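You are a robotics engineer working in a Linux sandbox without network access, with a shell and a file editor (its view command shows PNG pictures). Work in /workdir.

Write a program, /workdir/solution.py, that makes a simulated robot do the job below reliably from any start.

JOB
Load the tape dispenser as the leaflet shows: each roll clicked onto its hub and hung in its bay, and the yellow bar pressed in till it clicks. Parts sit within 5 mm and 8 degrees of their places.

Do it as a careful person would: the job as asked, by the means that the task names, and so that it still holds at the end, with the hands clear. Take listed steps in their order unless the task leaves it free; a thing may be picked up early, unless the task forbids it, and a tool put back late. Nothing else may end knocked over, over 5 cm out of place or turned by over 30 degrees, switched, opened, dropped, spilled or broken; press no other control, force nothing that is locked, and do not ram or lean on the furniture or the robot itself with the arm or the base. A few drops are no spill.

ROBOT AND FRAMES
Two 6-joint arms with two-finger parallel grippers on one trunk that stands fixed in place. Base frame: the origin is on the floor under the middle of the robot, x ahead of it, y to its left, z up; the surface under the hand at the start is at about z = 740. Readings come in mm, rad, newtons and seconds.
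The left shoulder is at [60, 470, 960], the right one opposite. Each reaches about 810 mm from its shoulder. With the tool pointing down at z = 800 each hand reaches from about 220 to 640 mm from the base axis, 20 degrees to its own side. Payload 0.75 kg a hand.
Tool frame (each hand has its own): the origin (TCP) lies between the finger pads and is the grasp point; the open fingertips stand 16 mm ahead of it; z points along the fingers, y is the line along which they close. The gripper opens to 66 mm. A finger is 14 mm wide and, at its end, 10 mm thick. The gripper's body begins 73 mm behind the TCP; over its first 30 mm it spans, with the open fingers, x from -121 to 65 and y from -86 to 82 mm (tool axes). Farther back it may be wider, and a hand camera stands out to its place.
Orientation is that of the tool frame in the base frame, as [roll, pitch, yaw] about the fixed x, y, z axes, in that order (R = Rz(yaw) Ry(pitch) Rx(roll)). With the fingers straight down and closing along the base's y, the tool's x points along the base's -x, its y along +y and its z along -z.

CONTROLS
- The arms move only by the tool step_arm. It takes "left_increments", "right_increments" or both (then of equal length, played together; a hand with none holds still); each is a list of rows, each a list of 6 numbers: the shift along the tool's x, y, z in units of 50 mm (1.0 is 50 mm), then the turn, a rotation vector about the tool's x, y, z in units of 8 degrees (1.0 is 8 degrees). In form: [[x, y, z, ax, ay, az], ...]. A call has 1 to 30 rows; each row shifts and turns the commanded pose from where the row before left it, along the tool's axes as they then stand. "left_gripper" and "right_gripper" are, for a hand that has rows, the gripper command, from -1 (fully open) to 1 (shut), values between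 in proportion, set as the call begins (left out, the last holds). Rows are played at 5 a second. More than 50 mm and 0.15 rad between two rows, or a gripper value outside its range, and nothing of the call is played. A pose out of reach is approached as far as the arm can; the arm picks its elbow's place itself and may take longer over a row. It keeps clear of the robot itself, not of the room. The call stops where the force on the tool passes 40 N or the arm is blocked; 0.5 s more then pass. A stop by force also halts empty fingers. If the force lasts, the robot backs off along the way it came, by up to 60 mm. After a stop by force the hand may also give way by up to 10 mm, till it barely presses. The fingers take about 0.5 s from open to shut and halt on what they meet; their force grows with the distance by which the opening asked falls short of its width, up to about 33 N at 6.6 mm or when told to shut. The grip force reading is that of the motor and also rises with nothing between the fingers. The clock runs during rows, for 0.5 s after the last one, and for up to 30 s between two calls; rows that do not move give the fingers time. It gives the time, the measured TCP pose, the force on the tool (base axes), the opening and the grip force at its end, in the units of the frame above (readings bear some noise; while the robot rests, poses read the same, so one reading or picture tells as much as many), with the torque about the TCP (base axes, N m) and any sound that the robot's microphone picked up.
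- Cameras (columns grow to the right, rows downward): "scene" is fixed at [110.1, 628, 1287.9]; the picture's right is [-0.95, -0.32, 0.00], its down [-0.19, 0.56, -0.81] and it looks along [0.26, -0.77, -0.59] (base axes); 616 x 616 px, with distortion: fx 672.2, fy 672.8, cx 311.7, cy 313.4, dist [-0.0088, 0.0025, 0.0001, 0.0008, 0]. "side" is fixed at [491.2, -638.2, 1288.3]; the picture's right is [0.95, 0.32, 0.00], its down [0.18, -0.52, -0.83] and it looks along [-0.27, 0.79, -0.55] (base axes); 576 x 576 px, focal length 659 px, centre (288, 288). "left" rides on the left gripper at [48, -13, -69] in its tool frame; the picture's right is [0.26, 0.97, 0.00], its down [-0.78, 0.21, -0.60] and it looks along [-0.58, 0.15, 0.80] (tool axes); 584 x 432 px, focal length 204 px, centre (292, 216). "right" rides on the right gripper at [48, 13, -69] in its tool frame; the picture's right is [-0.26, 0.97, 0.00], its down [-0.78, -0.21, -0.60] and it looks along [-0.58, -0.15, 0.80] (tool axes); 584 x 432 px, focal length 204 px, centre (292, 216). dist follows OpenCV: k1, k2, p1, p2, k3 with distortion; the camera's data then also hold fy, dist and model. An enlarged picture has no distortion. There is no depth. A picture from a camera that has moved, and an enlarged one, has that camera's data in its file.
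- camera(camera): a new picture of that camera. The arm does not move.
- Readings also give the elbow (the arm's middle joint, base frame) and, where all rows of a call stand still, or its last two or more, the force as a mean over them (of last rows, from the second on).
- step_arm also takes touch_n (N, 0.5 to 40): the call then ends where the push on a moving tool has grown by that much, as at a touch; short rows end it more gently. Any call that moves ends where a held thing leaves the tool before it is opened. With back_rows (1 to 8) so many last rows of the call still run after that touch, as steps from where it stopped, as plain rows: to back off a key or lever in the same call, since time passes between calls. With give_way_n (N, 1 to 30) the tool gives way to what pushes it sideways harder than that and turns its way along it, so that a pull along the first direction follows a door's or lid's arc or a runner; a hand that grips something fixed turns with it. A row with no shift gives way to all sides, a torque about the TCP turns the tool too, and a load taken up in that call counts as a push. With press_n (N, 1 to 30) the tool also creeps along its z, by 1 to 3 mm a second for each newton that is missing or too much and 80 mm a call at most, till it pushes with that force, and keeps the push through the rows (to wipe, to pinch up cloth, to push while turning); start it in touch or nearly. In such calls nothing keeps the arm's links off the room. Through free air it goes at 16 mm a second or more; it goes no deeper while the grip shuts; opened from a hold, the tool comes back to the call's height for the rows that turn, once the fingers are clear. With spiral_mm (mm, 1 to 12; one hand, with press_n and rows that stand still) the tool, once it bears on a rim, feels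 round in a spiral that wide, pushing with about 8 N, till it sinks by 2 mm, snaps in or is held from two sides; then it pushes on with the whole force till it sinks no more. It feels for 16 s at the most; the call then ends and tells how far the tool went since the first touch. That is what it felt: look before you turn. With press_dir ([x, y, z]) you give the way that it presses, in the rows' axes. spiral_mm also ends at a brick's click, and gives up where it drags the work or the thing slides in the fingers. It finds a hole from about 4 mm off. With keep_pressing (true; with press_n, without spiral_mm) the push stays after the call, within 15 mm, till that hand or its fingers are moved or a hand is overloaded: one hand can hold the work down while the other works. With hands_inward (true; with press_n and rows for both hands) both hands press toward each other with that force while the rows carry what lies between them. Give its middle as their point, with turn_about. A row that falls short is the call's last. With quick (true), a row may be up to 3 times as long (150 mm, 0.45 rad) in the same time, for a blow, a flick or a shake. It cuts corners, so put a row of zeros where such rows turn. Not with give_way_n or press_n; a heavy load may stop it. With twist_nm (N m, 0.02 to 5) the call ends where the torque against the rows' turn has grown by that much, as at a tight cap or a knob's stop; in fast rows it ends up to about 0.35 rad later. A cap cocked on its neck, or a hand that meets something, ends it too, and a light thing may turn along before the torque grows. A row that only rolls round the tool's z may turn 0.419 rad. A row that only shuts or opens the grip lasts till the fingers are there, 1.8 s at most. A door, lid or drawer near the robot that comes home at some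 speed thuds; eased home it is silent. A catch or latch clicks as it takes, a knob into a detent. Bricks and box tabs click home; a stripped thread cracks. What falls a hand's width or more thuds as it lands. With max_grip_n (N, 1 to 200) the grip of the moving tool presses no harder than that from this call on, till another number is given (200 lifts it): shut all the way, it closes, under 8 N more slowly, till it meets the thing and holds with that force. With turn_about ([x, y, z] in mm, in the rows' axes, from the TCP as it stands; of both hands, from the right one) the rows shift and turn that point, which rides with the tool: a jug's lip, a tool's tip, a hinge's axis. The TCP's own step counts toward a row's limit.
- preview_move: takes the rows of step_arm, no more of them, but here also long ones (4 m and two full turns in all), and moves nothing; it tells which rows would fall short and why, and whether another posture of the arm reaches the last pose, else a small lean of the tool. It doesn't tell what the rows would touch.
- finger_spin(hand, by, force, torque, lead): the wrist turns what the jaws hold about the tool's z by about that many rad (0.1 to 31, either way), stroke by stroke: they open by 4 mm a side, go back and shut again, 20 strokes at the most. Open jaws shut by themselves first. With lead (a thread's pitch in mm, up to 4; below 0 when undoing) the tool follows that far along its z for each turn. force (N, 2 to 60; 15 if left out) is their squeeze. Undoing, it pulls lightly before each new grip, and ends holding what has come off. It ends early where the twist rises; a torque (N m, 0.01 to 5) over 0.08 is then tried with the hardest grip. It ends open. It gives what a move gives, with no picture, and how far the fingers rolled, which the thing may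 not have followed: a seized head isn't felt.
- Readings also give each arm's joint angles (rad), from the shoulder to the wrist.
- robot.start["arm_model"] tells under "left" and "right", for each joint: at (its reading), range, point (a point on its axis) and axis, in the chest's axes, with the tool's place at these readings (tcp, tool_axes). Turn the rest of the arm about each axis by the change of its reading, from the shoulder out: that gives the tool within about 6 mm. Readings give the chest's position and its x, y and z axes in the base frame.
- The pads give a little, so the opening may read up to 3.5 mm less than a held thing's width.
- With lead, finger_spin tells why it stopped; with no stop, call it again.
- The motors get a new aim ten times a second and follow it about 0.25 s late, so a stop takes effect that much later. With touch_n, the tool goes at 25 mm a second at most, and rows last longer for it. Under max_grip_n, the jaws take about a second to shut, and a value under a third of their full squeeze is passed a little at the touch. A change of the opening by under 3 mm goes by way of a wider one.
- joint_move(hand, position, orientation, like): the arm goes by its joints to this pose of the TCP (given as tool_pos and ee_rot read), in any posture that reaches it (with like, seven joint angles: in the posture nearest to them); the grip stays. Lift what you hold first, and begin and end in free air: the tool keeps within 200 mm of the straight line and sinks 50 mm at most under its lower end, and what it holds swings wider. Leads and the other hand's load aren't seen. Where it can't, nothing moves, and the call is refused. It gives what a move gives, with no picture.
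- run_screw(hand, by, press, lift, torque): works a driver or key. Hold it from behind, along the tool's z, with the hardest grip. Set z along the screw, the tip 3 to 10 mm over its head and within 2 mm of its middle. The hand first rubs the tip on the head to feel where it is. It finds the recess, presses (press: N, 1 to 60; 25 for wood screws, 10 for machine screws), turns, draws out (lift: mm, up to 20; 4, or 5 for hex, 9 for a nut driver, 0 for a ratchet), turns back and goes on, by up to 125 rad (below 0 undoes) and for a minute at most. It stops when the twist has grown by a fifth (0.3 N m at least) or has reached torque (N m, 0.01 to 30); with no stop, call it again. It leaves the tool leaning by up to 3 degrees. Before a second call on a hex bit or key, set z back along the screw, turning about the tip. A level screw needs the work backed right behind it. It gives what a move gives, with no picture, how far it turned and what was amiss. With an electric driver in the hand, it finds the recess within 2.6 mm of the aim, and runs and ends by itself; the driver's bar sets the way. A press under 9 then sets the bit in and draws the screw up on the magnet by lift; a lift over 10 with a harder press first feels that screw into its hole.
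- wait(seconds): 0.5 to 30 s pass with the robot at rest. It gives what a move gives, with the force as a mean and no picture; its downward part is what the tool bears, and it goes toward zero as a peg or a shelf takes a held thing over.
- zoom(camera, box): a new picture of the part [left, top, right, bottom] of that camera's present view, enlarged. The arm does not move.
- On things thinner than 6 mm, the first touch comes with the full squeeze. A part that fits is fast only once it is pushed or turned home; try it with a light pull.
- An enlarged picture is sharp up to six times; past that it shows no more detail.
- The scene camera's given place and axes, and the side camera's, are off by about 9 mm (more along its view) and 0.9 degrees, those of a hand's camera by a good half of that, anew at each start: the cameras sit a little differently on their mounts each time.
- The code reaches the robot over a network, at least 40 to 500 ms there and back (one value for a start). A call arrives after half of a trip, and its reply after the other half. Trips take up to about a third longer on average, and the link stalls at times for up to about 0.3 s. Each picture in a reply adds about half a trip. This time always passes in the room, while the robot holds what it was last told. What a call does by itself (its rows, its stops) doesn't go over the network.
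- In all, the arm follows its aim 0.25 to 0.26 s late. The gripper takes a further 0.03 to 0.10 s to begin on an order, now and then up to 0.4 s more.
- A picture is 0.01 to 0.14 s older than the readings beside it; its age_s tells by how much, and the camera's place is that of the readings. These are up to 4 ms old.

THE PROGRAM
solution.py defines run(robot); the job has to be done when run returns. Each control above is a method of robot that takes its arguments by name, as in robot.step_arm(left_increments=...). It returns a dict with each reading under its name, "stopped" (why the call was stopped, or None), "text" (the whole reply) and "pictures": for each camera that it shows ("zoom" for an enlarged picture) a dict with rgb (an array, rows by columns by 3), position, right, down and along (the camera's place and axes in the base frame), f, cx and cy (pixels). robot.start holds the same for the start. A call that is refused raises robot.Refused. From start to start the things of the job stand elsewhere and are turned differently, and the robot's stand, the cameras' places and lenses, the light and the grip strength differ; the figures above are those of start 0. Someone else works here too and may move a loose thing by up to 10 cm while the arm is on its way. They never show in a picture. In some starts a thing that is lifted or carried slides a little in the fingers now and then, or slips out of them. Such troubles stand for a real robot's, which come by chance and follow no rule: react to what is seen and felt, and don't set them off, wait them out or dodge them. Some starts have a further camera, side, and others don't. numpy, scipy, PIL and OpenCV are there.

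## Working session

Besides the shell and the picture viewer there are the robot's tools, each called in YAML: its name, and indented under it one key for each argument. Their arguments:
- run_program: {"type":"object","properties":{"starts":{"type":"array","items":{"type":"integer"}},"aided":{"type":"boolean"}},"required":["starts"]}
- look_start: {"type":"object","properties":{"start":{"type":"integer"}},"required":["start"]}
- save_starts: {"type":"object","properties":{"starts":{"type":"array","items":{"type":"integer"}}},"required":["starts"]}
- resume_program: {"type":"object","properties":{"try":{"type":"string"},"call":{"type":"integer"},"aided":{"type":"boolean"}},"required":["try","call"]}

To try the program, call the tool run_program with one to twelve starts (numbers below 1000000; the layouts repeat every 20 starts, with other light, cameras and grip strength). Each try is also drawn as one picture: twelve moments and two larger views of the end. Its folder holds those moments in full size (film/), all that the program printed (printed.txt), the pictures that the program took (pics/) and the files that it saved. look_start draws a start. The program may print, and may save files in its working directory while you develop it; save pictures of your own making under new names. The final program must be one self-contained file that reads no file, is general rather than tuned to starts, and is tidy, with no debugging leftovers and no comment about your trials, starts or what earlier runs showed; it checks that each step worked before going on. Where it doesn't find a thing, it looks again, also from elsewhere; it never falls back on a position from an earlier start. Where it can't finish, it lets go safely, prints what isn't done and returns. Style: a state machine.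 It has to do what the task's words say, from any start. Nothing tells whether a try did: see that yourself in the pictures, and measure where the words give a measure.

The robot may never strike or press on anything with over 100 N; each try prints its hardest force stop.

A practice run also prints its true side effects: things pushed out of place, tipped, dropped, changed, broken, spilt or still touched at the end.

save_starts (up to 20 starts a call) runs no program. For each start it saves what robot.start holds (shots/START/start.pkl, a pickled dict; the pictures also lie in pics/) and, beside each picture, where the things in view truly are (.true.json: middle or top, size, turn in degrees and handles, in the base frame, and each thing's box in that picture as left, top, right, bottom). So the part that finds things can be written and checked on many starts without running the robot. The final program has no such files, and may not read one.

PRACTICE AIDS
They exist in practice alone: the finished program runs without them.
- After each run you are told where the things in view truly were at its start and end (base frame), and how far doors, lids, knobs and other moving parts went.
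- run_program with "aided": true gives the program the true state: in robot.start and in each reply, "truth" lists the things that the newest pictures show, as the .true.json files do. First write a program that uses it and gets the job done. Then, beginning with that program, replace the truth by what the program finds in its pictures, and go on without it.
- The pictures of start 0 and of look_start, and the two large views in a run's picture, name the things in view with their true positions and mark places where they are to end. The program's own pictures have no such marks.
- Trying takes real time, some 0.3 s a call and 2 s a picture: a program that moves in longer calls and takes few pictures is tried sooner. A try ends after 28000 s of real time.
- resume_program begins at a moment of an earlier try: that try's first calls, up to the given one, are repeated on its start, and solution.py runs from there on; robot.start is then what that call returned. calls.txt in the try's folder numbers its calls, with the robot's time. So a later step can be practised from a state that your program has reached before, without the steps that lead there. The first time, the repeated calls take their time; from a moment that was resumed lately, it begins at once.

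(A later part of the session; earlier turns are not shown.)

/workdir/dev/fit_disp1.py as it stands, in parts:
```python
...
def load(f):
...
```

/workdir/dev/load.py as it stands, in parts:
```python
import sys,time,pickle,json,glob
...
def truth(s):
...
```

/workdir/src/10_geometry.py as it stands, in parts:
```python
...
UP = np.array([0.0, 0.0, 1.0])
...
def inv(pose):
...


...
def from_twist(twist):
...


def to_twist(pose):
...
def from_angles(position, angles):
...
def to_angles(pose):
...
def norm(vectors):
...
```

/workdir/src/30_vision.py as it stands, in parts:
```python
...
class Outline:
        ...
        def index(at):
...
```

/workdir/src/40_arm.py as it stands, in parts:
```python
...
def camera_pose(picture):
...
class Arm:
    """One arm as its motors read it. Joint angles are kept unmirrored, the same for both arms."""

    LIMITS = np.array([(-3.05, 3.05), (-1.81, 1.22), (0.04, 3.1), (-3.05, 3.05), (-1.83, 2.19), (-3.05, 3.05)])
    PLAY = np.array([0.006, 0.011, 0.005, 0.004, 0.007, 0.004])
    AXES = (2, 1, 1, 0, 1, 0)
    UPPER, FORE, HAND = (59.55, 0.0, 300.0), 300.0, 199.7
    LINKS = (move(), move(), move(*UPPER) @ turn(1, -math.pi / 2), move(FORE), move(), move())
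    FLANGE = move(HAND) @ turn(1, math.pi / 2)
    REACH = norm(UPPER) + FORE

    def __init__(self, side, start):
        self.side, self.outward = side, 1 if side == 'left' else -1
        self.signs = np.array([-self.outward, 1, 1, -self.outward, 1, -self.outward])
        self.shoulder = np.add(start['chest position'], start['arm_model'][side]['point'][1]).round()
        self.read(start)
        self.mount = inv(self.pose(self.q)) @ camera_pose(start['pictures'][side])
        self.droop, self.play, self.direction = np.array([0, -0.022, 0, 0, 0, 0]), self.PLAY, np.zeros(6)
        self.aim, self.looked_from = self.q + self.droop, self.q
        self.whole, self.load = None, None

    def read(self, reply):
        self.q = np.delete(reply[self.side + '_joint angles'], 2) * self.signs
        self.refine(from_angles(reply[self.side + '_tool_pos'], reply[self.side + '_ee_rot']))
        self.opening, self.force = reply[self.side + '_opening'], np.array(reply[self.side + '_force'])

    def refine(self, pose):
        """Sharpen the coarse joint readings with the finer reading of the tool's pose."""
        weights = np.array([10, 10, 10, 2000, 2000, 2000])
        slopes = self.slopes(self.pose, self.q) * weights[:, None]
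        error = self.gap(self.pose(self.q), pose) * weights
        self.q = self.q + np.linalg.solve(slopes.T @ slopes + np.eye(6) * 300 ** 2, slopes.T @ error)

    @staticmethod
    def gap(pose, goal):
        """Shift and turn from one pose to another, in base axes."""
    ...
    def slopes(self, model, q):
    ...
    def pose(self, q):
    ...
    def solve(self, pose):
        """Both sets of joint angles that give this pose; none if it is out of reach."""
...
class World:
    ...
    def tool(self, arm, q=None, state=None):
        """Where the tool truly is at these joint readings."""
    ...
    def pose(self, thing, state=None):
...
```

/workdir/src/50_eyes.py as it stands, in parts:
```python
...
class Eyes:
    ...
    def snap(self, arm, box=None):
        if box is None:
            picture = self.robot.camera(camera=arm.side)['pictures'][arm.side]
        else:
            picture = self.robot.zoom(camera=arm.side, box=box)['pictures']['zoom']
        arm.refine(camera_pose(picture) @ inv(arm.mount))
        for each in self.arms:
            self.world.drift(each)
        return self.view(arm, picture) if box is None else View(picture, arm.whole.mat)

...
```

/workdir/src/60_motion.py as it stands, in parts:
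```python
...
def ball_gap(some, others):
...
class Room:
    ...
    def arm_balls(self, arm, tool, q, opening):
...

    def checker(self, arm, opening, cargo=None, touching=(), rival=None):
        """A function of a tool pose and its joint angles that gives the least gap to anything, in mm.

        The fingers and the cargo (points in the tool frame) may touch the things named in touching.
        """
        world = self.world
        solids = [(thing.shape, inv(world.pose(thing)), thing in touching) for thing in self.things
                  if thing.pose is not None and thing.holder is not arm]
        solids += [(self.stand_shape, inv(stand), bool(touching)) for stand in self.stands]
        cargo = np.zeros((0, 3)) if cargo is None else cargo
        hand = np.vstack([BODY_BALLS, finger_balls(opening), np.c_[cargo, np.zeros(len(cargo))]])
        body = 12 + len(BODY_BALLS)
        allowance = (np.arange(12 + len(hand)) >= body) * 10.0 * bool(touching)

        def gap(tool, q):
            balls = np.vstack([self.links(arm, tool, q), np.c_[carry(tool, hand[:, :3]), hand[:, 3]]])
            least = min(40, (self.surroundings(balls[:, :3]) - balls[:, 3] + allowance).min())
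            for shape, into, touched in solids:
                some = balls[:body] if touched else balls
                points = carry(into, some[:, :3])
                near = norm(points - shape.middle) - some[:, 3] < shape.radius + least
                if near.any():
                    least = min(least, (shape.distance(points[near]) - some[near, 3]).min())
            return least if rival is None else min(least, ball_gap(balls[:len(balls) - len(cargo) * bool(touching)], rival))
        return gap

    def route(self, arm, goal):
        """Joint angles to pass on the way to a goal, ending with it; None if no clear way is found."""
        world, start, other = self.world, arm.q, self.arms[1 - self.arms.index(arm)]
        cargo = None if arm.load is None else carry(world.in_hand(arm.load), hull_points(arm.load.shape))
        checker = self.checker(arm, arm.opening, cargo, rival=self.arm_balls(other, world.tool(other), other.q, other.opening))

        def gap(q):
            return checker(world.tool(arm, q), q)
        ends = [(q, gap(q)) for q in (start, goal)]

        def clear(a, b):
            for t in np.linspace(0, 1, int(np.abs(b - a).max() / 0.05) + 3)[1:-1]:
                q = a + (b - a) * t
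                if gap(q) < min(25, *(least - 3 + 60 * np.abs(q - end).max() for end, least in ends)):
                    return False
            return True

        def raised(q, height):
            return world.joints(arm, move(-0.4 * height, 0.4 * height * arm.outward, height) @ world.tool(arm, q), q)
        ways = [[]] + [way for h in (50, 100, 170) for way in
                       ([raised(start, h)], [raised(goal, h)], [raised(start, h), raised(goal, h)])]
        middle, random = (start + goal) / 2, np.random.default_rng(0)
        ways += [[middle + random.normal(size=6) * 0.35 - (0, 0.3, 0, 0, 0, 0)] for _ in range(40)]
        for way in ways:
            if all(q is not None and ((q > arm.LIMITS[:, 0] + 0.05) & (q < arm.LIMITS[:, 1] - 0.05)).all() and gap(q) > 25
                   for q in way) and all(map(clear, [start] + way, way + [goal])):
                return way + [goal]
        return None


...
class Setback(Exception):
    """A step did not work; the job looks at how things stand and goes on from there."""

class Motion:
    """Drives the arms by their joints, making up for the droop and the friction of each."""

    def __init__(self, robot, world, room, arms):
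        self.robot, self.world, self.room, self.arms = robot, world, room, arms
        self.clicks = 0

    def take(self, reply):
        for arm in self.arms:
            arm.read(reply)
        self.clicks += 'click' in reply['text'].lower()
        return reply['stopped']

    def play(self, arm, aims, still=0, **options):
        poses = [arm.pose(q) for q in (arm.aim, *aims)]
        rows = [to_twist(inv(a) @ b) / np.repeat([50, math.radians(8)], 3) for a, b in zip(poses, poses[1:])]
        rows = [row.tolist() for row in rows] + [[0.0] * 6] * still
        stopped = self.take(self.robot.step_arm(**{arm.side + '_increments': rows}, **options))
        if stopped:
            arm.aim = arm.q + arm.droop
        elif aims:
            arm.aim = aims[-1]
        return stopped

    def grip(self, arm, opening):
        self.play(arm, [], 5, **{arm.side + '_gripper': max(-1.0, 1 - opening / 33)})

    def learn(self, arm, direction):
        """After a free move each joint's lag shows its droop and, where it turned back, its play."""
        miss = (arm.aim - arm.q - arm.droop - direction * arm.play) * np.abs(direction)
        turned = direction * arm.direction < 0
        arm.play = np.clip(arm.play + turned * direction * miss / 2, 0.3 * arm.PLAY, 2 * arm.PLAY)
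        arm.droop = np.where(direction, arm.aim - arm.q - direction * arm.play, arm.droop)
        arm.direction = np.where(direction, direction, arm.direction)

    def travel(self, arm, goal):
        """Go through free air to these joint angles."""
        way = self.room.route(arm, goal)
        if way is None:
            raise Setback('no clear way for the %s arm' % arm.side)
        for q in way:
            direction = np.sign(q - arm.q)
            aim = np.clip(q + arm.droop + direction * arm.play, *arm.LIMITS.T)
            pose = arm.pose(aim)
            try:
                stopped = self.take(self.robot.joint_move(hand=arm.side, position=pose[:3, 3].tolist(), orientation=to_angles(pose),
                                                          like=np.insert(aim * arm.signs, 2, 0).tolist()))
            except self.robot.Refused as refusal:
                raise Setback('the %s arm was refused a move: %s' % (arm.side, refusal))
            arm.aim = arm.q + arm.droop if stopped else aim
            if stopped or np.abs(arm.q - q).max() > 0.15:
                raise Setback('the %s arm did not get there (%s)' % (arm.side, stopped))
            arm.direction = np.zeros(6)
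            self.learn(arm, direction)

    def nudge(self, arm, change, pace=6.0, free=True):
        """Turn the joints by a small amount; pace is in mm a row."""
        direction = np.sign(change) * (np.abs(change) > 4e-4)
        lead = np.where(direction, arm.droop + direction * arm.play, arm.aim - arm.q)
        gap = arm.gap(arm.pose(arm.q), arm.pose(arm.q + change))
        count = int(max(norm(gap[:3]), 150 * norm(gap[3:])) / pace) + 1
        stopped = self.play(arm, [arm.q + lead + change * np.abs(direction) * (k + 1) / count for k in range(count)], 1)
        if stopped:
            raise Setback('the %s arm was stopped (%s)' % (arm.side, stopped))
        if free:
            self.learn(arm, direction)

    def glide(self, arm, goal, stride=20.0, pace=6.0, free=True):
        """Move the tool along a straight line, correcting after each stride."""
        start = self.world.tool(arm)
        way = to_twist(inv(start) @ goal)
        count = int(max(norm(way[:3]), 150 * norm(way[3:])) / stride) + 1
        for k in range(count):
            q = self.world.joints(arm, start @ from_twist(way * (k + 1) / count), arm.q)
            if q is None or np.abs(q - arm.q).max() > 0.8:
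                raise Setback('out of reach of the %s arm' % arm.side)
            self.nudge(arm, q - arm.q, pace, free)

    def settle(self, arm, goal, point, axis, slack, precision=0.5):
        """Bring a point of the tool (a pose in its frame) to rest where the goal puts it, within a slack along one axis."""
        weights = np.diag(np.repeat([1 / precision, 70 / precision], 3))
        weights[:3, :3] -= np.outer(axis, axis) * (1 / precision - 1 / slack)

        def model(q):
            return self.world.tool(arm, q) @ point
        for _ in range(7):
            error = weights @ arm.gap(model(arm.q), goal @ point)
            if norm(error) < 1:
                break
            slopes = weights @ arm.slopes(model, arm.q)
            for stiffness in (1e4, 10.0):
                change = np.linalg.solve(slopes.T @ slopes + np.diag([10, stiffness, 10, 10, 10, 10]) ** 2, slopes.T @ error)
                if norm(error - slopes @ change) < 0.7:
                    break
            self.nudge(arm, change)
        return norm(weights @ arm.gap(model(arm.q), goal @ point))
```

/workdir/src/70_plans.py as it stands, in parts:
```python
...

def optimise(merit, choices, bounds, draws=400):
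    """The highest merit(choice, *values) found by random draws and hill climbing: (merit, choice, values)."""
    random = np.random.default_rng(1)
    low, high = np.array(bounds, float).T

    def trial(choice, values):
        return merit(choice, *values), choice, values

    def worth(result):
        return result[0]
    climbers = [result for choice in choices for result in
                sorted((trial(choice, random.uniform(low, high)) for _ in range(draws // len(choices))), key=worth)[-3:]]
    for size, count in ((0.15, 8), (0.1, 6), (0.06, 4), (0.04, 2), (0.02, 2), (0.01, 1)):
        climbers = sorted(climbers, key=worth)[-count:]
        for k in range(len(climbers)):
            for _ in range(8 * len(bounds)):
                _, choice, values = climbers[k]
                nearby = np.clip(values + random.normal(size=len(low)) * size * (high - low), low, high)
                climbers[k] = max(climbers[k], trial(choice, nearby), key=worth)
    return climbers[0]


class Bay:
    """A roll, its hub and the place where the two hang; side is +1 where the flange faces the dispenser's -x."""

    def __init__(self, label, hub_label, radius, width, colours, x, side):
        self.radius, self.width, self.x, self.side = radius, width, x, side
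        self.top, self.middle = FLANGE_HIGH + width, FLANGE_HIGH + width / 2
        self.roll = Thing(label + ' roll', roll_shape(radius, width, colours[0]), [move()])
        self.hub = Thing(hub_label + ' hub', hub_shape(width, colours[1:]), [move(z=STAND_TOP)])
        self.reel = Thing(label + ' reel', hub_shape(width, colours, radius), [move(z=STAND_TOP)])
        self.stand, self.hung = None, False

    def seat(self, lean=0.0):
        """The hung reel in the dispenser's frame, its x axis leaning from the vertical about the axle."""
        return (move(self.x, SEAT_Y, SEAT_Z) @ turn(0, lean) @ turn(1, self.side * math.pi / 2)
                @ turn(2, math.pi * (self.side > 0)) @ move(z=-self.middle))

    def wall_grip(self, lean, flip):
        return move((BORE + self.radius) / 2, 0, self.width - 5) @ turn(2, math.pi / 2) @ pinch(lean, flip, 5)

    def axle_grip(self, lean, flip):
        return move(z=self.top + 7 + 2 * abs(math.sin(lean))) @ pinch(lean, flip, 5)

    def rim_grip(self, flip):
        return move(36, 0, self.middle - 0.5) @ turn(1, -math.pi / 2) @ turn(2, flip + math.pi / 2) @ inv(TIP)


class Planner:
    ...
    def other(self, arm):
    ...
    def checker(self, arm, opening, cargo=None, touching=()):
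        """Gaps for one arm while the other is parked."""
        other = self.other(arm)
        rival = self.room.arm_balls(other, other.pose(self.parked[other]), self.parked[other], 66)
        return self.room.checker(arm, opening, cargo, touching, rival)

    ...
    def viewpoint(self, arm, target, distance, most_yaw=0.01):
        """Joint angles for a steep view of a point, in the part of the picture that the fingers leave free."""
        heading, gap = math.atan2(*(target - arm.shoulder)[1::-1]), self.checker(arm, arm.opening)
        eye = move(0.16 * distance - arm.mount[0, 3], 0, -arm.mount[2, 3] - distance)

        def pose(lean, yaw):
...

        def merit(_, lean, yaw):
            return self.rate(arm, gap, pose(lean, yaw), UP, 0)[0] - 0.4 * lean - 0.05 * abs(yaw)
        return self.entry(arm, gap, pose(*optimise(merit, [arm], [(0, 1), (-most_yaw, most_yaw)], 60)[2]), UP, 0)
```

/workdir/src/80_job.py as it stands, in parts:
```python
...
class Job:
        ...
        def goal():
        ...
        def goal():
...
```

```bash
cd /workdir; cat > /tmp/a.py <<'E'
exec(open('/workdir/dev/load.py').read())
np.set_printoptions(precision=2,suppress=True,linewidth=220,formatter={'float':lambda x:'%6.1f'%x})
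rec=pickle.load(open('runs/012_start0/rec.pkl','rb'))
d=pickle.load(open('/workdir/shots/0/start.pkl','rb')); a=Arm('left',d)
for tag,q0,a0,a1,q1,F,Fm,M,h in rec:
    if tag in('press','unload'):
        J=a.slopes(a.pose,q1); J[:3]/=1000
        print(tag,'lag',(a1-q1)*1e3,'cmd-pos',a.pose(a1)[:3,3]-a.pose(q1)[:3,3],'z %.1f'%a.pose(q1)[2,3],'F',np.array(Fm),'JtF',J[:3].T@Fm,np.array(M)*10,h)
for mode in('step','ramp','dither','back'):
    R=[r for r in rec if r[0]==mode]
    lag=np.array([r[3]-r[4] for r in R])*1e3; sg=np.array([np.sign(r[3]-r[1]-np.array([0,-22,-8,-1,-1,1])*1e-3) for r in R])
    if mode in('step','ramp'):
        for s in(1,-1): print(mode,s,np.array([lag[sg[:,j]==s,j].mean() for j in range(6)]),np.array([lag[sg[:,j]==s,j].std() for j in range(6)]))
    else: print(mode,lag.mean(0),lag.std(0))
for j in (4,):
  for r in rec[-60:]: print(r[0],'%6.1f %6.1f %6.1f'%((r[2]-r[1])[j]*1e3,(r[3]-r[1])[j]*1e3,(r[3]-r[4])[j]*1e3),end=' | ' if r[0]!='back' else '\n')
E
python /tmp/a.py
```

```text
press lag [   5.0   -9.0   -1.2   -2.6   -6.7    1.1] cmd-pos [   3.6   -1.4    5.1] z 821.4 F [  -0.6   -0.0    2.0] JtF [  -0.3   -0.9   -0.5   -0.1   -0.0    0.0] [   0.9    0.2    0.2] None
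press lag [   5.0   -7.6    0.5   -2.3   -8.9    1.3] cmd-pos [   3.5   -1.0    4.0] z 820.5 F [  -0.8    0.2    3.1] JtF [  -0.3   -1.4   -0.7   -0.1   -0.0    0.0] [   0.3    0.5    0.0] None
press lag [   4.9   -3.5   -0.9   -1.6   -7.4    1.1] cmd-pos [   3.3   -0.7    2.3] z 820.2 F [  -0.8    0.2    4.3] JtF [  -0.3   -2.0   -1.0   -0.1   -0.0    0.0] [   0.5    0.5    0.0] None
press lag [   5.5   -1.0   -0.5   -2.1  -11.5    2.4] cmd-pos [   3.8   -0.7    1.2] z 819.3 F [  -1.2    0.8    8.6] JtF [  -0.3   -4.0   -2.0   -0.2   -0.1    0.0] [   2.9    1.8   -0.1] snap
press lag [   4.9    2.6    0.9   -1.1  -16.4    1.7] cmd-pos [   3.7   -0.6   -0.8] z 819.3 F [  -1.7    2.5   11.4] JtF [  -0.1   -5.2   -2.2   -0.2    0.1    0.0] [   3.0    1.5   -0.2] None
press lag [   4.9    6.6    1.8   -1.9  -21.1    2.8] cmd-pos [   3.7   -0.7   -2.8] z 819.3 F [  -2.7    4.7   14.4] JtF [   0.0   -6.3   -2.1   -0.2    0.4    0.0] [   3.2    2.4    0.2] None
press lag [   4.4   10.9    1.9   -1.1  -23.9    2.4] cmd-pos [   3.6   -0.6   -4.8] z 819.3 F [  -3.9    6.7   17.4] JtF [  -0.0   -7.4   -2.1   -0.2    0.7    0.0] [   3.6    2.9   -0.3] None
press lag [   4.3   14.8    2.4   -1.0  -27.4    2.7] cmd-pos [   3.6   -0.5   -6.7] z 819.2 F [  -5.0    8.5   20.2] JtF [  -0.0   -8.5   -2.2   -0.2    1.0    0.0] [   3.2    2.2   -0.1] None
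press lag [   4.2   18.5    3.9   -2.2  -32.4    4.1] cmd-pos [   3.5   -0.4   -8.7] z 819.2 F [  -6.4   10.7   23.3] JtF [  -0.1   -9.6   -2.1   -0.2    1.4    0.0] [   3.6    2.7    0.2] None
press lag [   3.7   22.8    3.9   -1.4  -35.1    3.7] cmd-pos [   3.4   -0.3  -10.7] z 819.2 F [  -7.4   12.5   25.4] JtF [  -0.0  -10.4   -1.9   -0.2    1.7    0.0] [   3.2    2.4    0.1] None
unload lag [   4.9  -16.4   -4.9    4.1    5.9   -5.3] cmd-pos [   3.9   -1.0    9.1] z 819.4 F [  -0.5   -1.1   -2.6] JtF [  -0.5    1.2    0.5   -0.1    0.0    0.0] [  -4.4   -0.3   -0.4] None
step 1 [   9.9  -10.2   -0.6    3.7    6.8   10.5] [   2.3    2.8    3.4    0.8    4.5    3.6]
step -1 [  -3.2  -36.3  -18.0   -9.9   -3.4   -4.3] [   2.9    2.6    3.1    4.8    2.5    3.6]
ramp 1 [   9.5  -10.6   -1.4   -3.8    7.8   11.6] [   1.9    2.6    3.2    2.9    5.5    4.9]
ramp -1 [  -2.3  -34.6  -16.5   -9.6   -0.7    3.9] [   2.7    2.9    2.8    5.3    3.1    3.8]
dither [   4.5  -23.2  -11.2   -9.4    6.4    9.5] [   1.6    5.7    3.1    4.8    5.2    5.1]
back [  10.2  -10.3   -4.6   -7.4   10.3   11.9] [   2.1    2.7    4.4    4.9    5.8    5.6]
step   13.4    6.4    3.1 | ramp    3.1   12.9    9.2 | dither    9.2   -9.8   10.7 | back   10.7    7.6   16.6
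step   16.6    7.8    9.3 | ramp    9.3    7.2   12.2 | dither   12.2    2.7    5.0 | back    5.0    9.6   11.0
step   11.0    9.6   11.9 | ramp   11.9    6.8   11.3 | dither   11.3    1.4   10.3 | back   10.3   10.1   15.6
step   15.6    8.6    8.9 | ramp    8.9   10.7   10.8 | dither   10.8    4.6    8.3 | back    8.3   11.1   19.9
step   19.9    7.8    4.9 | ramp    4.9    8.1   14.2 | dither   14.2    6.4   17.5 | back   17.5   10.5    9.7
step    9.7    6.0   11.1 | ramp   11.1   10.2    7.7 | dither    7.7    6.5   11.1 | back   11.1    5.1   12.5
step   12.5    9.4    8.4 | ramp    8.4    8.3   13.4 | dither   13.4    3.5    8.1 | back    8.1    5.9   20.9
step   20.9    5.2   12.7 | ramp   12.7   11.5   13.3 | dither   13.3    4.7   15.0 | back   15.0    7.1   15.6
step   15.6    6.2   12.7 | ramp   12.7    8.8   15.5 | dither   15.5    8.9   11.3 | back   11.3   12.9   20.2
step   20.2    6.3    6.6 | ramp    6.6    7.7   11.8 | dither   11.8    7.0    6.7 | back    6.7    6.8   15.2
step   15.2    9.2    7.9 | ramp    7.9    7.6   15.8 | dither   15.8    3.6   12.0 | back   12.0    9.7   14.5
step   14.5   11.4    8.0 | ramp    8.0   10.6    4.1 | dither    4.1    1.8    3.4 | back    3.4   10.2   11.6
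step   11.6   11.1    9.4 | ramp    9.4    7.7    7.3 | dither    7.3    2.0    7.8 | back    7.8   12.5   11.5
step   11.5    9.5   12.1 | ramp   12.1    9.0    8.4 | dither    8.4    1.3   11.4 | back   11.4   11.8    9.1
step    9.1    5.6   10.3 | ramp   10.3    6.2    7.3 | dither    7.3    5.7    8.9 | back    8.9   10.6   11.5
```

```bash
cd /workdir; cat > /tmp/a.py <<'E'
exec(open('/workdir/dev/load.py').read())
np.set_printoptions(precision=2,suppress=True,linewidth=220,formatter={'float':lambda x:'%6.1f'%x})
rec=pickle.load(open('runs/012_start0/rec.pkl','rb'))
d=pickle.load(open('/workdir/shots/0/start.pkl','rb')); a=Arm('left',d)
R=[r for r in rec if r[0]=='back']; qm=R[0][4]
for tag,q0,a0,a1,q1,F,Fm,M,h in R:
    print('q',(q1-qm)*1e3,'lag',(a1-q1)*1e3,'pose',a.gap(a.pose(q1),a.pose(a1))*[1,1,1,1e3,1e3,1e3],'F',np.array(F))
E
python /tmp/a.py; ls runs/012_start0; grep -n "step_arm" runs/012_start0/calls.txt | tail -3
```

```text
q [   0.0    0.0    0.0    0.0    0.0    0.0] lag [   5.6  -10.6    5.2   -0.6   -5.8    4.2] pose [   2.4    1.4    3.8   -9.3   -6.9    2.6] F [  -0.2    0.2    2.9]
q [   2.9   17.6   -3.2    0.1   -4.2    0.7] lag [   5.9   -9.4   -1.9    1.2    5.3    3.2] pose [   2.6    1.5    4.9   -4.4   -4.8    1.7] F [   0.1   -1.6    2.0]
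q [  11.9    7.0    0.0   -1.6    2.6  -16.6] lag [   7.9  -10.0    0.2    1.2    2.8    5.9] pose [   3.4    2.2    4.7   -5.1   -6.3    1.5] F [   0.1   -1.1    2.6]
q [   5.5   12.5    7.9   -6.1   -5.5   -5.1] lag [   8.6   -7.2   -6.2   -1.4    4.1    6.8] pose [   4.2    0.7    5.4   -8.4   -5.7    2.0] F [  -2.2   -0.5    1.3]
q [  -7.2   12.9   -9.4    1.8   -1.8   -9.5] lag [  11.6   -9.0    2.5   -5.7    4.0   15.2] pose [   3.5    3.2    3.5   -4.5   -0.8   -1.4] F [  -0.1   -1.4    2.6]
q [   1.3    6.9   -1.0   -2.3   -7.9  -12.3] lag [  11.4   -9.0    1.6   -5.3    3.1    8.0] pose [   3.7    2.9    3.8   -6.0   -0.3    5.3] F [  -0.1   -1.0    1.7]
q [   2.5    4.8   10.7    4.6  -17.6  -27.7] lag [  12.4   -5.6   -9.6   -5.9   11.3   11.1] pose [   4.9    1.6    5.4   -6.1   -0.1    2.6] F [   0.3   -3.1    2.6]
q [  -1.7   -0.1    3.3    1.2  -19.7  -25.7] lag [  12.4   -6.6   -2.8   -7.2    8.5   12.9] pose [   3.9    2.8    3.9   -4.1    1.8    1.7] F [  -0.4   -1.0    1.2]
q [  -9.0   -0.7   -4.5   14.2  -13.0  -10.3] lag [   8.7   -6.8   -1.2   -3.4    5.2    9.0] pose [   3.0    2.1    3.6   -3.8   -1.1    0.7] F [  -0.4   -1.4    2.5]
q [  -9.9   15.6    6.2    9.2  -12.8  -12.4] lag [   7.2   -8.0    0.7   -2.2    5.8    3.2] pose [   2.2    2.3    3.5   -2.5    0.2    4.3] F [   0.7   -2.2    2.4]
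q [ -12.4    4.5   -0.3    3.4  -20.4   -7.3] lag [   9.3   -8.8   -3.8   -3.3    7.6    5.5] pose [   3.5    1.9    5.3   -5.9   -1.4    4.4] F [  -1.1   -2.0    1.7]
q [ -15.2    7.4   -1.8   25.0  -26.8  -24.5] lag [  13.0   -7.1   -3.3  -11.8   11.0   15.1] pose [   3.4    2.8    4.2   -4.7    5.8    1.7] F [   0.1   -1.3    2.2]
q [ -17.1   11.1   13.0   20.8  -17.7  -16.4] lag [   9.1   -8.4   -3.6   -2.0   10.2    7.3] pose [   3.2    2.3    4.8   -2.4   -0.9    1.7] F [   1.0   -0.7    1.9]
q [ -11.1   15.7   -4.7   17.2   -8.3  -15.5] lag [  11.8  -12.5   -4.3   -8.3    8.7    8.9] pose [   3.9    1.9    7.2  -10.7    0.1    5.3] F [  -1.3    1.1    2.0]
q [  -8.1   17.0   15.3   25.1   -5.6  -27.1] lag [  11.7  -10.1   -3.2   -6.8   13.4   11.6] pose [   3.3    3.0    5.5   -3.2    3.0    1.7] F [  -1.0   -0.7    1.2]
q [  -7.7   17.7    3.9   28.4  -28.1  -28.8] lag [   7.9   -9.2  -10.2   -3.6   16.6    5.1] pose [   2.9    1.2    7.1   -4.3    0.5    2.7] F [   0.3   -0.8    3.2]
q [  -5.8   13.2   12.7   39.8  -38.4  -35.6] lag [   9.7  -12.0   -1.5   -5.7   11.0   10.9] pose [   2.7    2.8    5.9   -4.4    0.6    0.5] F [   0.5   -1.6    1.6]
q [   3.4   13.6    5.5   47.0  -59.6  -40.0] lag [   9.7   -9.8   -7.6   -7.7   15.6   12.6] pose [   2.9    1.9    6.7   -4.6    1.9   -0.7] F [   0.5   -0.8    2.0]
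q [ -10.0    9.7    4.3   62.4  -72.5  -48.4] lag [  13.8   -8.6  -12.2  -10.4   19.9   17.2] pose [   4.6    2.3    7.4   -4.4    3.2   -0.1] F [  -0.4   -2.3    1.9]
q [  -8.9   19.3   14.0   76.4  -86.0  -54.4] lag [  10.5  -13.7   -6.7  -11.3    9.7   13.2] pose [   3.5    1.0    8.6  -13.2   -0.5    1.9] F [  -1.2    0.8    1.4]
q [ -11.5   16.8   16.5   96.7 -100.8  -53.5] lag [  10.8  -12.1  -10.3   -9.8   12.5   11.6] pose [   4.1    0.8    8.8  -11.7   -0.8    3.2] F [  -0.9    1.9    1.1]
q [  -6.9    6.6   27.9  122.4 -124.4  -78.4] lag [  12.7   -7.8  -14.0  -13.4   20.9   18.7] pose [   4.1    1.7    7.4   -4.4    4.7    0.0] F [   1.1   -0.8    2.6]
q [  -2.2   16.0   35.3  137.9 -152.5  -94.0] lag [  10.9   -9.2   -9.5  -14.2   15.6   14.1] pose [   3.2    1.5    6.8   -7.1    5.2    3.5] F [   0.3   -2.5    2.1]
q [ -15.3   13.4   40.2  160.4 -175.5 -121.0] lag [  13.0  -10.5  -10.7  -16.4   20.2   21.1] pose [   3.7    2.3    7.5   -4.5    5.8    0.4] F [  -0.5   -1.4    2.4]
q [  -7.6   17.9   38.4  173.6 -187.9 -148.3] lag [  13.4  -12.3   -5.5  -13.9   15.2   27.1] pose [   3.9    3.2    7.0   -3.1    1.0   -5.6] F [  -0.2    0.1    2.7]
q [   0.4   13.9   34.0  198.3 -208.0 -174.1] lag [   9.3  -14.2   -4.7   -8.2   14.5   17.9] pose [   2.8    2.6    7.8   -3.1   -2.0   -2.9] F [  -0.9   -0.3    2.9]
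q [  -0.6   10.8   19.7  218.3 -201.1 -193.6] lag [  10.0  -14.3   -2.8  -14.0   11.6   18.5] pose [   2.4    2.6    7.3   -6.5    1.8   -0.5] F [   0.5   -1.0    2.1]
q [   0.5   21.6    6.6  224.1 -203.8 -214.1] lag [   8.3  -13.0   -4.3   -5.4   11.5   11.5] pose [   2.9    2.4    7.3   -4.1   -2.9    0.9] F [  -0.4   -0.8    1.7]
q [  -9.6   18.3    4.7  237.7 -213.3 -224.5] lag [   8.4  -16.2   -4.2  -11.8    9.1   11.1] pose [   2.5    1.6    9.1  -12.1   -0.8    3.8] F [  -1.6    0.2    0.5]
q [ -15.1   29.2   12.9  270.1 -223.2 -249.6] lag [  10.5  -15.5   -4.1  -13.3   11.5   17.3] pose [   3.2    2.5    8.4   -7.9    0.1    1.6] F [  -0.4   -0.6    2.0]
calls.txt
ck
film
film.png
log.pkl
log.txt
printed.txt
rec.pkl
solution.py
209:209 546.7 s step_arm
210:210 552.6 s step_arm
211:211 555.5 s step_arm
```

```bash
cd /workdir
python - <<'E'
import re
def sub(f,a,b,n=1):
    s=open(f).read(); assert a in s,(f,a); open(f,'w').write(s.replace(a,b,n))
f='src/40_arm.py'
sub(f,"    PLAY = np.array([0.006, 0.011, 0.005, 0.004, 0.007, 0.004])\n","""    DROOP = np.array([0.0, -0.022, -0.008, 0.0, 0.0, 0.0])
    PLAY = np.array([0.0045, 0.0125, 0.007, 0.003, 0.002, 0.003])
    STIFFNESS = np.array([50, 265, 227, 20, 60, 15])
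""")
sub(f,"""        self.droop, self.play, self.direction = np.array([0, -0.022, 0, 0, 0, 0]), self.PLAY, np.zeros(6)
        self.aim, self.looked_from = self.q + self.droop, self.q
        self.whole, self.load = None, None
""","""        self.droop, self.play, self.aim, self.looked_from = self.DROOP, self.PLAY, self.q + self.DROOP, self.q
        self.whole, self.load, self.hold, self.way_out = None, None, 0.0, None
""")
sub(f,"""        self.q = np.delete(reply[self.side + '_joint angles'], 2) * self.signs
        self.refine(from_angles(reply[self.side + '_tool_pos'], reply[self.side + '_ee_rot']))
        self.opening, self.force = reply[self.side + '_opening'], np.array(reply[self.side + '_force'])

    def refine(self, pose):
        \"\"\"Sharpen the coarse joint readings with the finer reading of the tool's pose.\"\"\"
        weights = np.array([10, 10, 10, 2000, 2000, 2000])
        slopes = self.slopes(self.pose, self.q) * weights[:, None]
        error = self.gap(self.pose(self.q), pose) * weights
        self.q = self.q + np.linalg.solve(slopes.T @ slopes + np.eye(6) * 300 ** 2, slopes.T @ error)
""","""        \"\"\"Take in a reply; the reading of the tool's pose sharpens the coarser joint readings.\"\"\"
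        q = np.delete(reply[self.side + '_joint angles'], 2) * self.signs
        weights = np.array([7, 7, 7, 1200, 1200, 1200])
        slopes = self.slopes(self.pose, q) * weights[:, None]
        error = self.gap(self.pose(q), from_angles(reply[self.side + '_tool_pos'], reply[self.side + '_ee_rot'])) * weights
        self.q = q + np.linalg.solve(slopes.T @ slopes + np.eye(6) * 1200 ** 2, slopes.T @ error)
        self.opening, self.force = reply[self.side + '_opening'], np.array(reply[self.side + '_force'])
""")
sub('src/50_eyes.py',"        arm.refine(camera_pose(picture) @ inv(arm.mount))\n","")

f='src/60_motion.py'
s=open(f).read()
s=s[:s.index('class Motion:')]+'''class Motion:
    """Drives the arms by their joints, making up for the droop and the friction of each."""

    def __init__(self, robot, world, room, arms):
        self.robot, self.world, self.room, self.arms = robot, world, room, arms
        self.clicks = 0

    def call(self, arm, aim, control, **arguments):
        """Run a control that leaves the arm's motors aiming at these joint angles."""
        try:
            reply = control(**arguments)
        except self.robot.Refused as refusal:
            raise Setback('the %s arm was refused a move: %s' % (arm.side, refusal))
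        for each in self.arms:
            each.read(reply)
        arm.aim = arm.q if reply['stopped'] else aim
        self.clicks += any(sound in str(reply.get('heard')) for sound in ('click', 'snap'))
        if reply['stopped']:
            raise Setback('the %s arm was stopped: %s' % (arm.side, reply['stopped']))
        for each in self.arms:
            if each.load is not None and each.opening < each.hold - 4:
                raise Setback('the %s slipped from the %s hand' % (each.load.name, each.side))

    def play(self, arm, aims, still=1, **options):
        poses = [arm.pose(q) for q in (arm.aim, *aims)]
        rows = [(to_twist(inv(a) @ b) / np.repeat([50, math.radians(8)], 3)).tolist() for a, b in zip(poses, poses[1:])]
        self.call(arm, aims[-1], self.robot.step_arm, **{arm.side + '_increments': rows + [[0.0] * 6] * still}, **options)

    def rest(self, arm, **options):
        """Aim the motors so that the arm stays where it is and pushes on nothing."""
        self.play(arm, [(arm.aim + arm.q + arm.droop) / 2, arm.q + arm.droop], 2, **options)

    def grip(self, arm, opening):
        self.rest(arm, **{arm.side + '_gripper': max(-1.0, 1 - opening / 33)})

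    @staticmethod
    def learn(arm, direction):
        """After a free move each joint lags its aim by its droop and its play."""
        miss = (arm.aim - arm.q - arm.droop - direction * arm.play) * np.abs(direction)
        arm.droop = arm.droop + 0.4 * miss
        arm.play = np.clip(arm.play + 0.1 * direction * miss, 0.5 * arm.PLAY, 2 * arm.PLAY)

    def travel(self, arm, goal):
        """Go through free air to these joint angles."""
        way = self.room.route(arm, goal)
        if way is None:
            raise Setback('no clear way for the %s arm' % arm.side)
        for q in way:
            direction = np.sign(q - arm.q)
            aim = np.clip(q + arm.droop + direction * arm.play, *arm.LIMITS.T)
            self.call(arm, aim, self.robot.joint_move, hand=arm.side, position=arm.pose(aim)[:3, 3].tolist(),
                      orientation=to_angles(arm.pose(aim)), like=np.insert(aim * arm.signs, 2, 0).tolist())
            if np.abs(arm.q - q).max() > 0.15:
                raise Setback('the %s arm did not get there' % arm.side)
        self.call(arm, arm.aim, self.robot.wait, seconds=0.5)
        self.learn(arm, direction)

    def nudge(self, arm, change, pace=6.0, free=True):
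        """Turn the joints by a small amount; pace is in mm a row."""
        direction = np.sign(change) * (np.abs(change) > 5e-4)
        lead = arm.q + arm.droop + direction * arm.play
        gap = arm.gap(arm.pose(arm.q), arm.pose(arm.q + change))
        count = min(int(max(norm(gap[:3]), 150 * norm(gap[3:])) / pace) + 1, 28)
        self.play(arm, [lead + change * (k + 1) / count for k in range(count)])
        if free:
            self.learn(arm, direction)

    def joints(self, arm, goal):
        q = self.world.joints(arm, goal, arm.q)
        if q is None or np.abs(q - arm.q).max() > 0.8:
            raise Setback('out of reach of the %s arm' % arm.side)
        return q

    def glide(self, arm, goal, stride=20.0, pace=6.0, free=True):
        """Move the tool along a straight line, correcting after each stride. Returns how far it fell short."""
        start = self.world.tool(arm)
        way = to_twist(inv(start) @ goal)
        count = int(max(norm(way[:3]), 150 * norm(way[3:])) / stride) + 1
        for k in range(count):
            stage = start @ from_twist(way * (k + 1) / count)
            self.nudge(arm, self.joints(arm, stage) - arm.q, pace, free)
            if norm(stage[:3, 3] - self.world.tool(arm)[:3, 3]) > (12 if free else 5):
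                if free:
                    raise Setback('something is in the way of the %s hand' % arm.side)
                break
        return norm(goal[:3, 3] - self.world.tool(arm)[:3, 3])

    def settle(self, arm, goal, point, axis, slack, precision):
        """Bring a point of the tool (a pose in its frame) to rest where the goal puts it, within a slack along one axis.

        Each joint that moves adds some scatter, so as few as possible are used.
        """
        weights = np.diag(np.repeat([1 / precision, 50 / precision], 3))
        weights[:3, :3] -= np.outer(axis, axis) * (1 / precision - 1 / slack)

        def model(q):
            return self.world.tool(arm, q) @ point
        for attempt in range(16):
            error = weights @ arm.gap(model(arm.q), goal @ point)
            if norm(error) < 1 + 0.1 * max(0, attempt - 6):
                return
            slopes = weights @ arm.slopes(model, arm.q)
            for movers in ((1, 0, 1, 0, 0, 0), (1, 0, 1, 0, 0, 1), (1, 0, 1, 1, 1, 1), (1, 1, 1, 1, 1, 1)):
                used = slopes * movers
                change = np.linalg.solve(used.T @ used + 100 * np.eye(6), used.T @ error)
                if norm(error - slopes @ change) < 0.75:
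                    break
            self.nudge(arm, 0.85 * change)
        raise Setback('the %s hand does not come to rest in its place' % arm.side)

    def enter(self, arm, goal, point, height, precision):
        """Line up above a pose, then sink into it by the shoulder alone, which keeps the line."""
        def model(q):
            return self.world.tool(arm, q) @ point
        q, shoulder = self.joints(arm, goal), np.eye(6)[1]
        sink = arm.slopes(model, q)[:3, 1]
        self.settle(arm, self.world.tool(arm, q + shoulder * height / sink[2]), point, sink / norm(sink), 2.0, precision)
        self.nudge(arm, shoulder * ((goal @ point)[2, 3] - model(arm.q)[2, 3]) / sink[2], 3.0, free=False)

    def press(self, arm, force, depth):
        """Push straight down, harder and harder, until something clicks. True if it did."""
        clicks, start = self.clicks, self.world.tool(arm)[:3, 3]
        for level in np.arange(6, force + 0.1, 3):
            levers = arm.slopes(arm.pose, arm.q)[:3] / 1000
            missing = np.clip((level * UP - arm.force) * (0.4, 0.4, 0.9), -6, 6)
            self.play(arm, [arm.aim - missing @ levers / arm.STIFFNESS], 2)
            if self.clicks > clicks or norm(self.world.tool(arm)[:3, 3] - start) > depth:
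                break
        self.rest(arm)
        return self.clicks > clicks
'''
s=s.replace('''    def checker(self, arm, opening, cargo=None, touching=(), rival=None):
        """A function of a tool pose and its joint angles that gives the least gap to anything, in mm.

        The fingers and the cargo (points in the tool frame) may touch the things named in touching.
        """''','''    def checker(self, arm, opening, other_arm, cargo=None, touching=()):
        """A function of a tool pose and its joint angles that gives the least gap to anything, in mm.

        The other arm is given as balls. The fingers and the cargo (points in the tool frame) may touch
        the things named in touching.
        """''')
s=s.replace("        def gap(tool, q):\n","        def gap(tool, q, rival=other_arm):\n")
s=s.replace("return least if rival is None else min(least, ball_gap(balls[:len(balls) - len(cargo) * bool(touching)], rival))","return min(least, ball_gap(balls[:len(balls) - len(cargo) * bool(touching)], rival))")
s=s.replace("self.checker(arm, arm.opening, cargo, rival=self.arm_balls(other, world.tool(other), other.q, other.opening))","self.checker(arm, arm.opening, self.arm_balls(other, world.tool(other), other.q, other.opening), cargo)")
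s=s.replace("if thing.pose is not None and thing.holder is not arm]","if thing.pose is not None and thing.holder is not arm and not (thing.holder and thing in touching)]")
open(f,'w').write(s)

f='src/70_plans.py'
s=open(f).read()
a=s.index('def optimise'); b=s.index('class Bay')
s=s[:a]+'''def optimise(merit, choices, bounds, rounds=20):
    """The highest merit(choice, *values) that differential evolution finds, as (merit, choice, values)."""
    random = np.random.default_rng(1)
    low, high = np.array(bounds, float).T
    size = 4 + 6 * len(bounds)

    def trial(choice, values):
        return merit(choice, *values), choice, values

    def worth(result):
        return result[0]
    crowds = [sorted((trial(choice, random.uniform(low, high)) for _ in range(6 * size)), key=worth)[-size:] for choice in choices]
    for generation in range(1, rounds + 1):
        for crowd in crowds:
            for k, (_, choice, values) in enumerate(crowd):
                a, b, leader = (crowd[i][2] for i in (*random.choice(size, 2, replace=False), -1 - random.integers(size // 4)))
                child = values + random.uniform(0.4, 0.9) * (leader - values + a - b)
                crowd[k] = max(crowd[k], trial(choice, np.clip(child, low, high)), key=worth)
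            crowd.sort(key=worth)
        crowds.sort(key=lambda crowd: crowd[-1][0])
        if generation % 7 == 0:
            crowds = crowds[len(crowds) // 2:]
    return crowds[-1][-1]


'''+s[b:]
s=s.replace("        return self.room.checker(arm, opening, cargo, touching, rival)","        return self.room.checker(arm, opening, rival, cargo, touching)")
s=s.replace("[(0, 1), (-most_yaw, most_yaw)], 60)","[(0, 1), (-most_yaw, most_yaw)], 5)")
open(f,'w').write(s)
E
sed -n 1,200p src/70_plans.py | sed -n 40,130p
```

```text
class Bay:
    """A roll, its hub and the place where the two hang; side is +1 where the flange faces the dispenser's -x."""

    def __init__(self, label, hub_label, radius, width, colours, x, side):
        self.radius, self.width, self.x, self.side = radius, width, x, side
        self.top, self.middle = FLANGE_HIGH + width, FLANGE_HIGH + width / 2
        self.roll = Thing(label + ' roll', roll_shape(radius, width, colours[0]), [move()])
        self.hub = Thing(hub_label + ' hub', hub_shape(width, colours[1:]), [move(z=STAND_TOP)])
        self.reel = Thing(label + ' reel', hub_shape(width, colours, radius), [move(z=STAND_TOP)])
        self.stand, self.hung = None, False

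    def seat(self, lean=0.0):
        """The hung reel in the dispenser's frame, its x axis leaning from the vertical about the axle."""
        return (move(self.x, SEAT_Y, SEAT_Z) @ turn(0, lean) @ turn(1, self.side * math.pi / 2)
                @ turn(2, math.pi * (self.side > 0)) @ move(z=-self.middle))

    def wall_grip(self, lean, flip):
        return move((BORE + self.radius) / 2, 0, self.width - 5) @ turn(2, math.pi / 2) @ pinch(lean, flip, 5)

    def axle_grip(self, lean, flip):
        return move(z=self.top + 7 + 2 * abs(math.sin(lean))) @ pinch(lean, flip, 5)

    def rim_grip(self, flip):
        return move(36, 0, self.middle - 0.5) @ turn(1, -math.pi / 2) @ turn(2, flip + math.pi / 2) @ inv(TIP)


class Planner:
    """Rates poses by how easily an arm reaches them and how much room they leave."""

    def __init__(self, world, room, arms, parked):
        self.world, self.room, self.arms, self.parked = world, room, arms, parked

    def other(self, arm):
        return self.arms[1 - self.arms.index(arm)]

    def checker(self, arm, opening, cargo=None, touching=()):
        """Gaps for one arm while the other is parked."""
        other = self.other(arm)
        rival = self.room.arm_balls(other, other.pose(self.parked[other]), self.parked[other], 66)
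        return self.room.checker(arm, opening, rival, cargo, touching)

    def rate(self, arm, gap, pose, back=UP, depth=STAND_OFF):
        """Merit (above 0 if it can be done, 1 at best) and joint angles of a pose that is entered from its back."""
        overreach = arm.overreach(pose)
        if overreach > -1:
            return -0.5 - overreach / 100, None
        q = max(arm.solve(pose), key=lambda angles: arm.ease(angles) - 0.2 * abs(angles[3]))
        read = pose @ inv(self.world.tool(arm, q)) @ arm.pose(q)
        ease = 1.0
        for at in (shifted(read, back, depth), read):
            if arm.overreach(at) > -1:
                return -0.5 - arm.overreach(at) / 100, None
            near = min(arm.solve(at), key=lambda angles: np.abs(angles - q).sum())
            ease = min(ease, arm.ease(near), 3 - 3 * np.abs(near - q).max())
        merit = min(ease, gap(pose, near) / 18) if ease > -0.3 else ease
        return (math.sqrt(merit) * (1 - 0.04 * abs(q[3]) - 0.02 * abs(q[5])) if merit > 0 else merit / 3), near

    def entry(self, arm, gap, pose, back=UP, depth=STAND_OFF):
        """The joint angles from which a pose is entered."""
        merit, q = self.rate(arm, gap, pose, back, depth)
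        q = self.world.joints(arm, shifted(pose, back, depth), q) if merit > 0 else None
        if q is None:
            raise Setback('the %s arm cannot reach that far' % arm.side)
        return q

    def viewpoint(self, arm, target, distance, most_yaw=0.01):
        """Joint angles for a steep view of a point, in the part of the picture that the fingers leave free."""
        heading, gap = math.atan2(*(target - arm.shoulder)[1::-1]), self.checker(arm, arm.opening)
        eye = move(0.16 * distance - arm.mount[0, 3], 0, -arm.mount[2, 3] - distance)

        def pose(lean, yaw):
            return move(*target) @ turn(2, heading) @ turn(1, -lean) @ turn(2, yaw - heading) @ DOWN @ eye

        def merit(_, lean, yaw):
            return self.rate(arm, gap, pose(lean, yaw), UP, 0)[0] - 0.4 * lean - 0.05 * abs(yaw)
        return self.entry(arm, gap, pose(*optimise(merit, [arm], [(0, 1), (-most_yaw, most_yaw)], 5)[2]), UP, 0)
```

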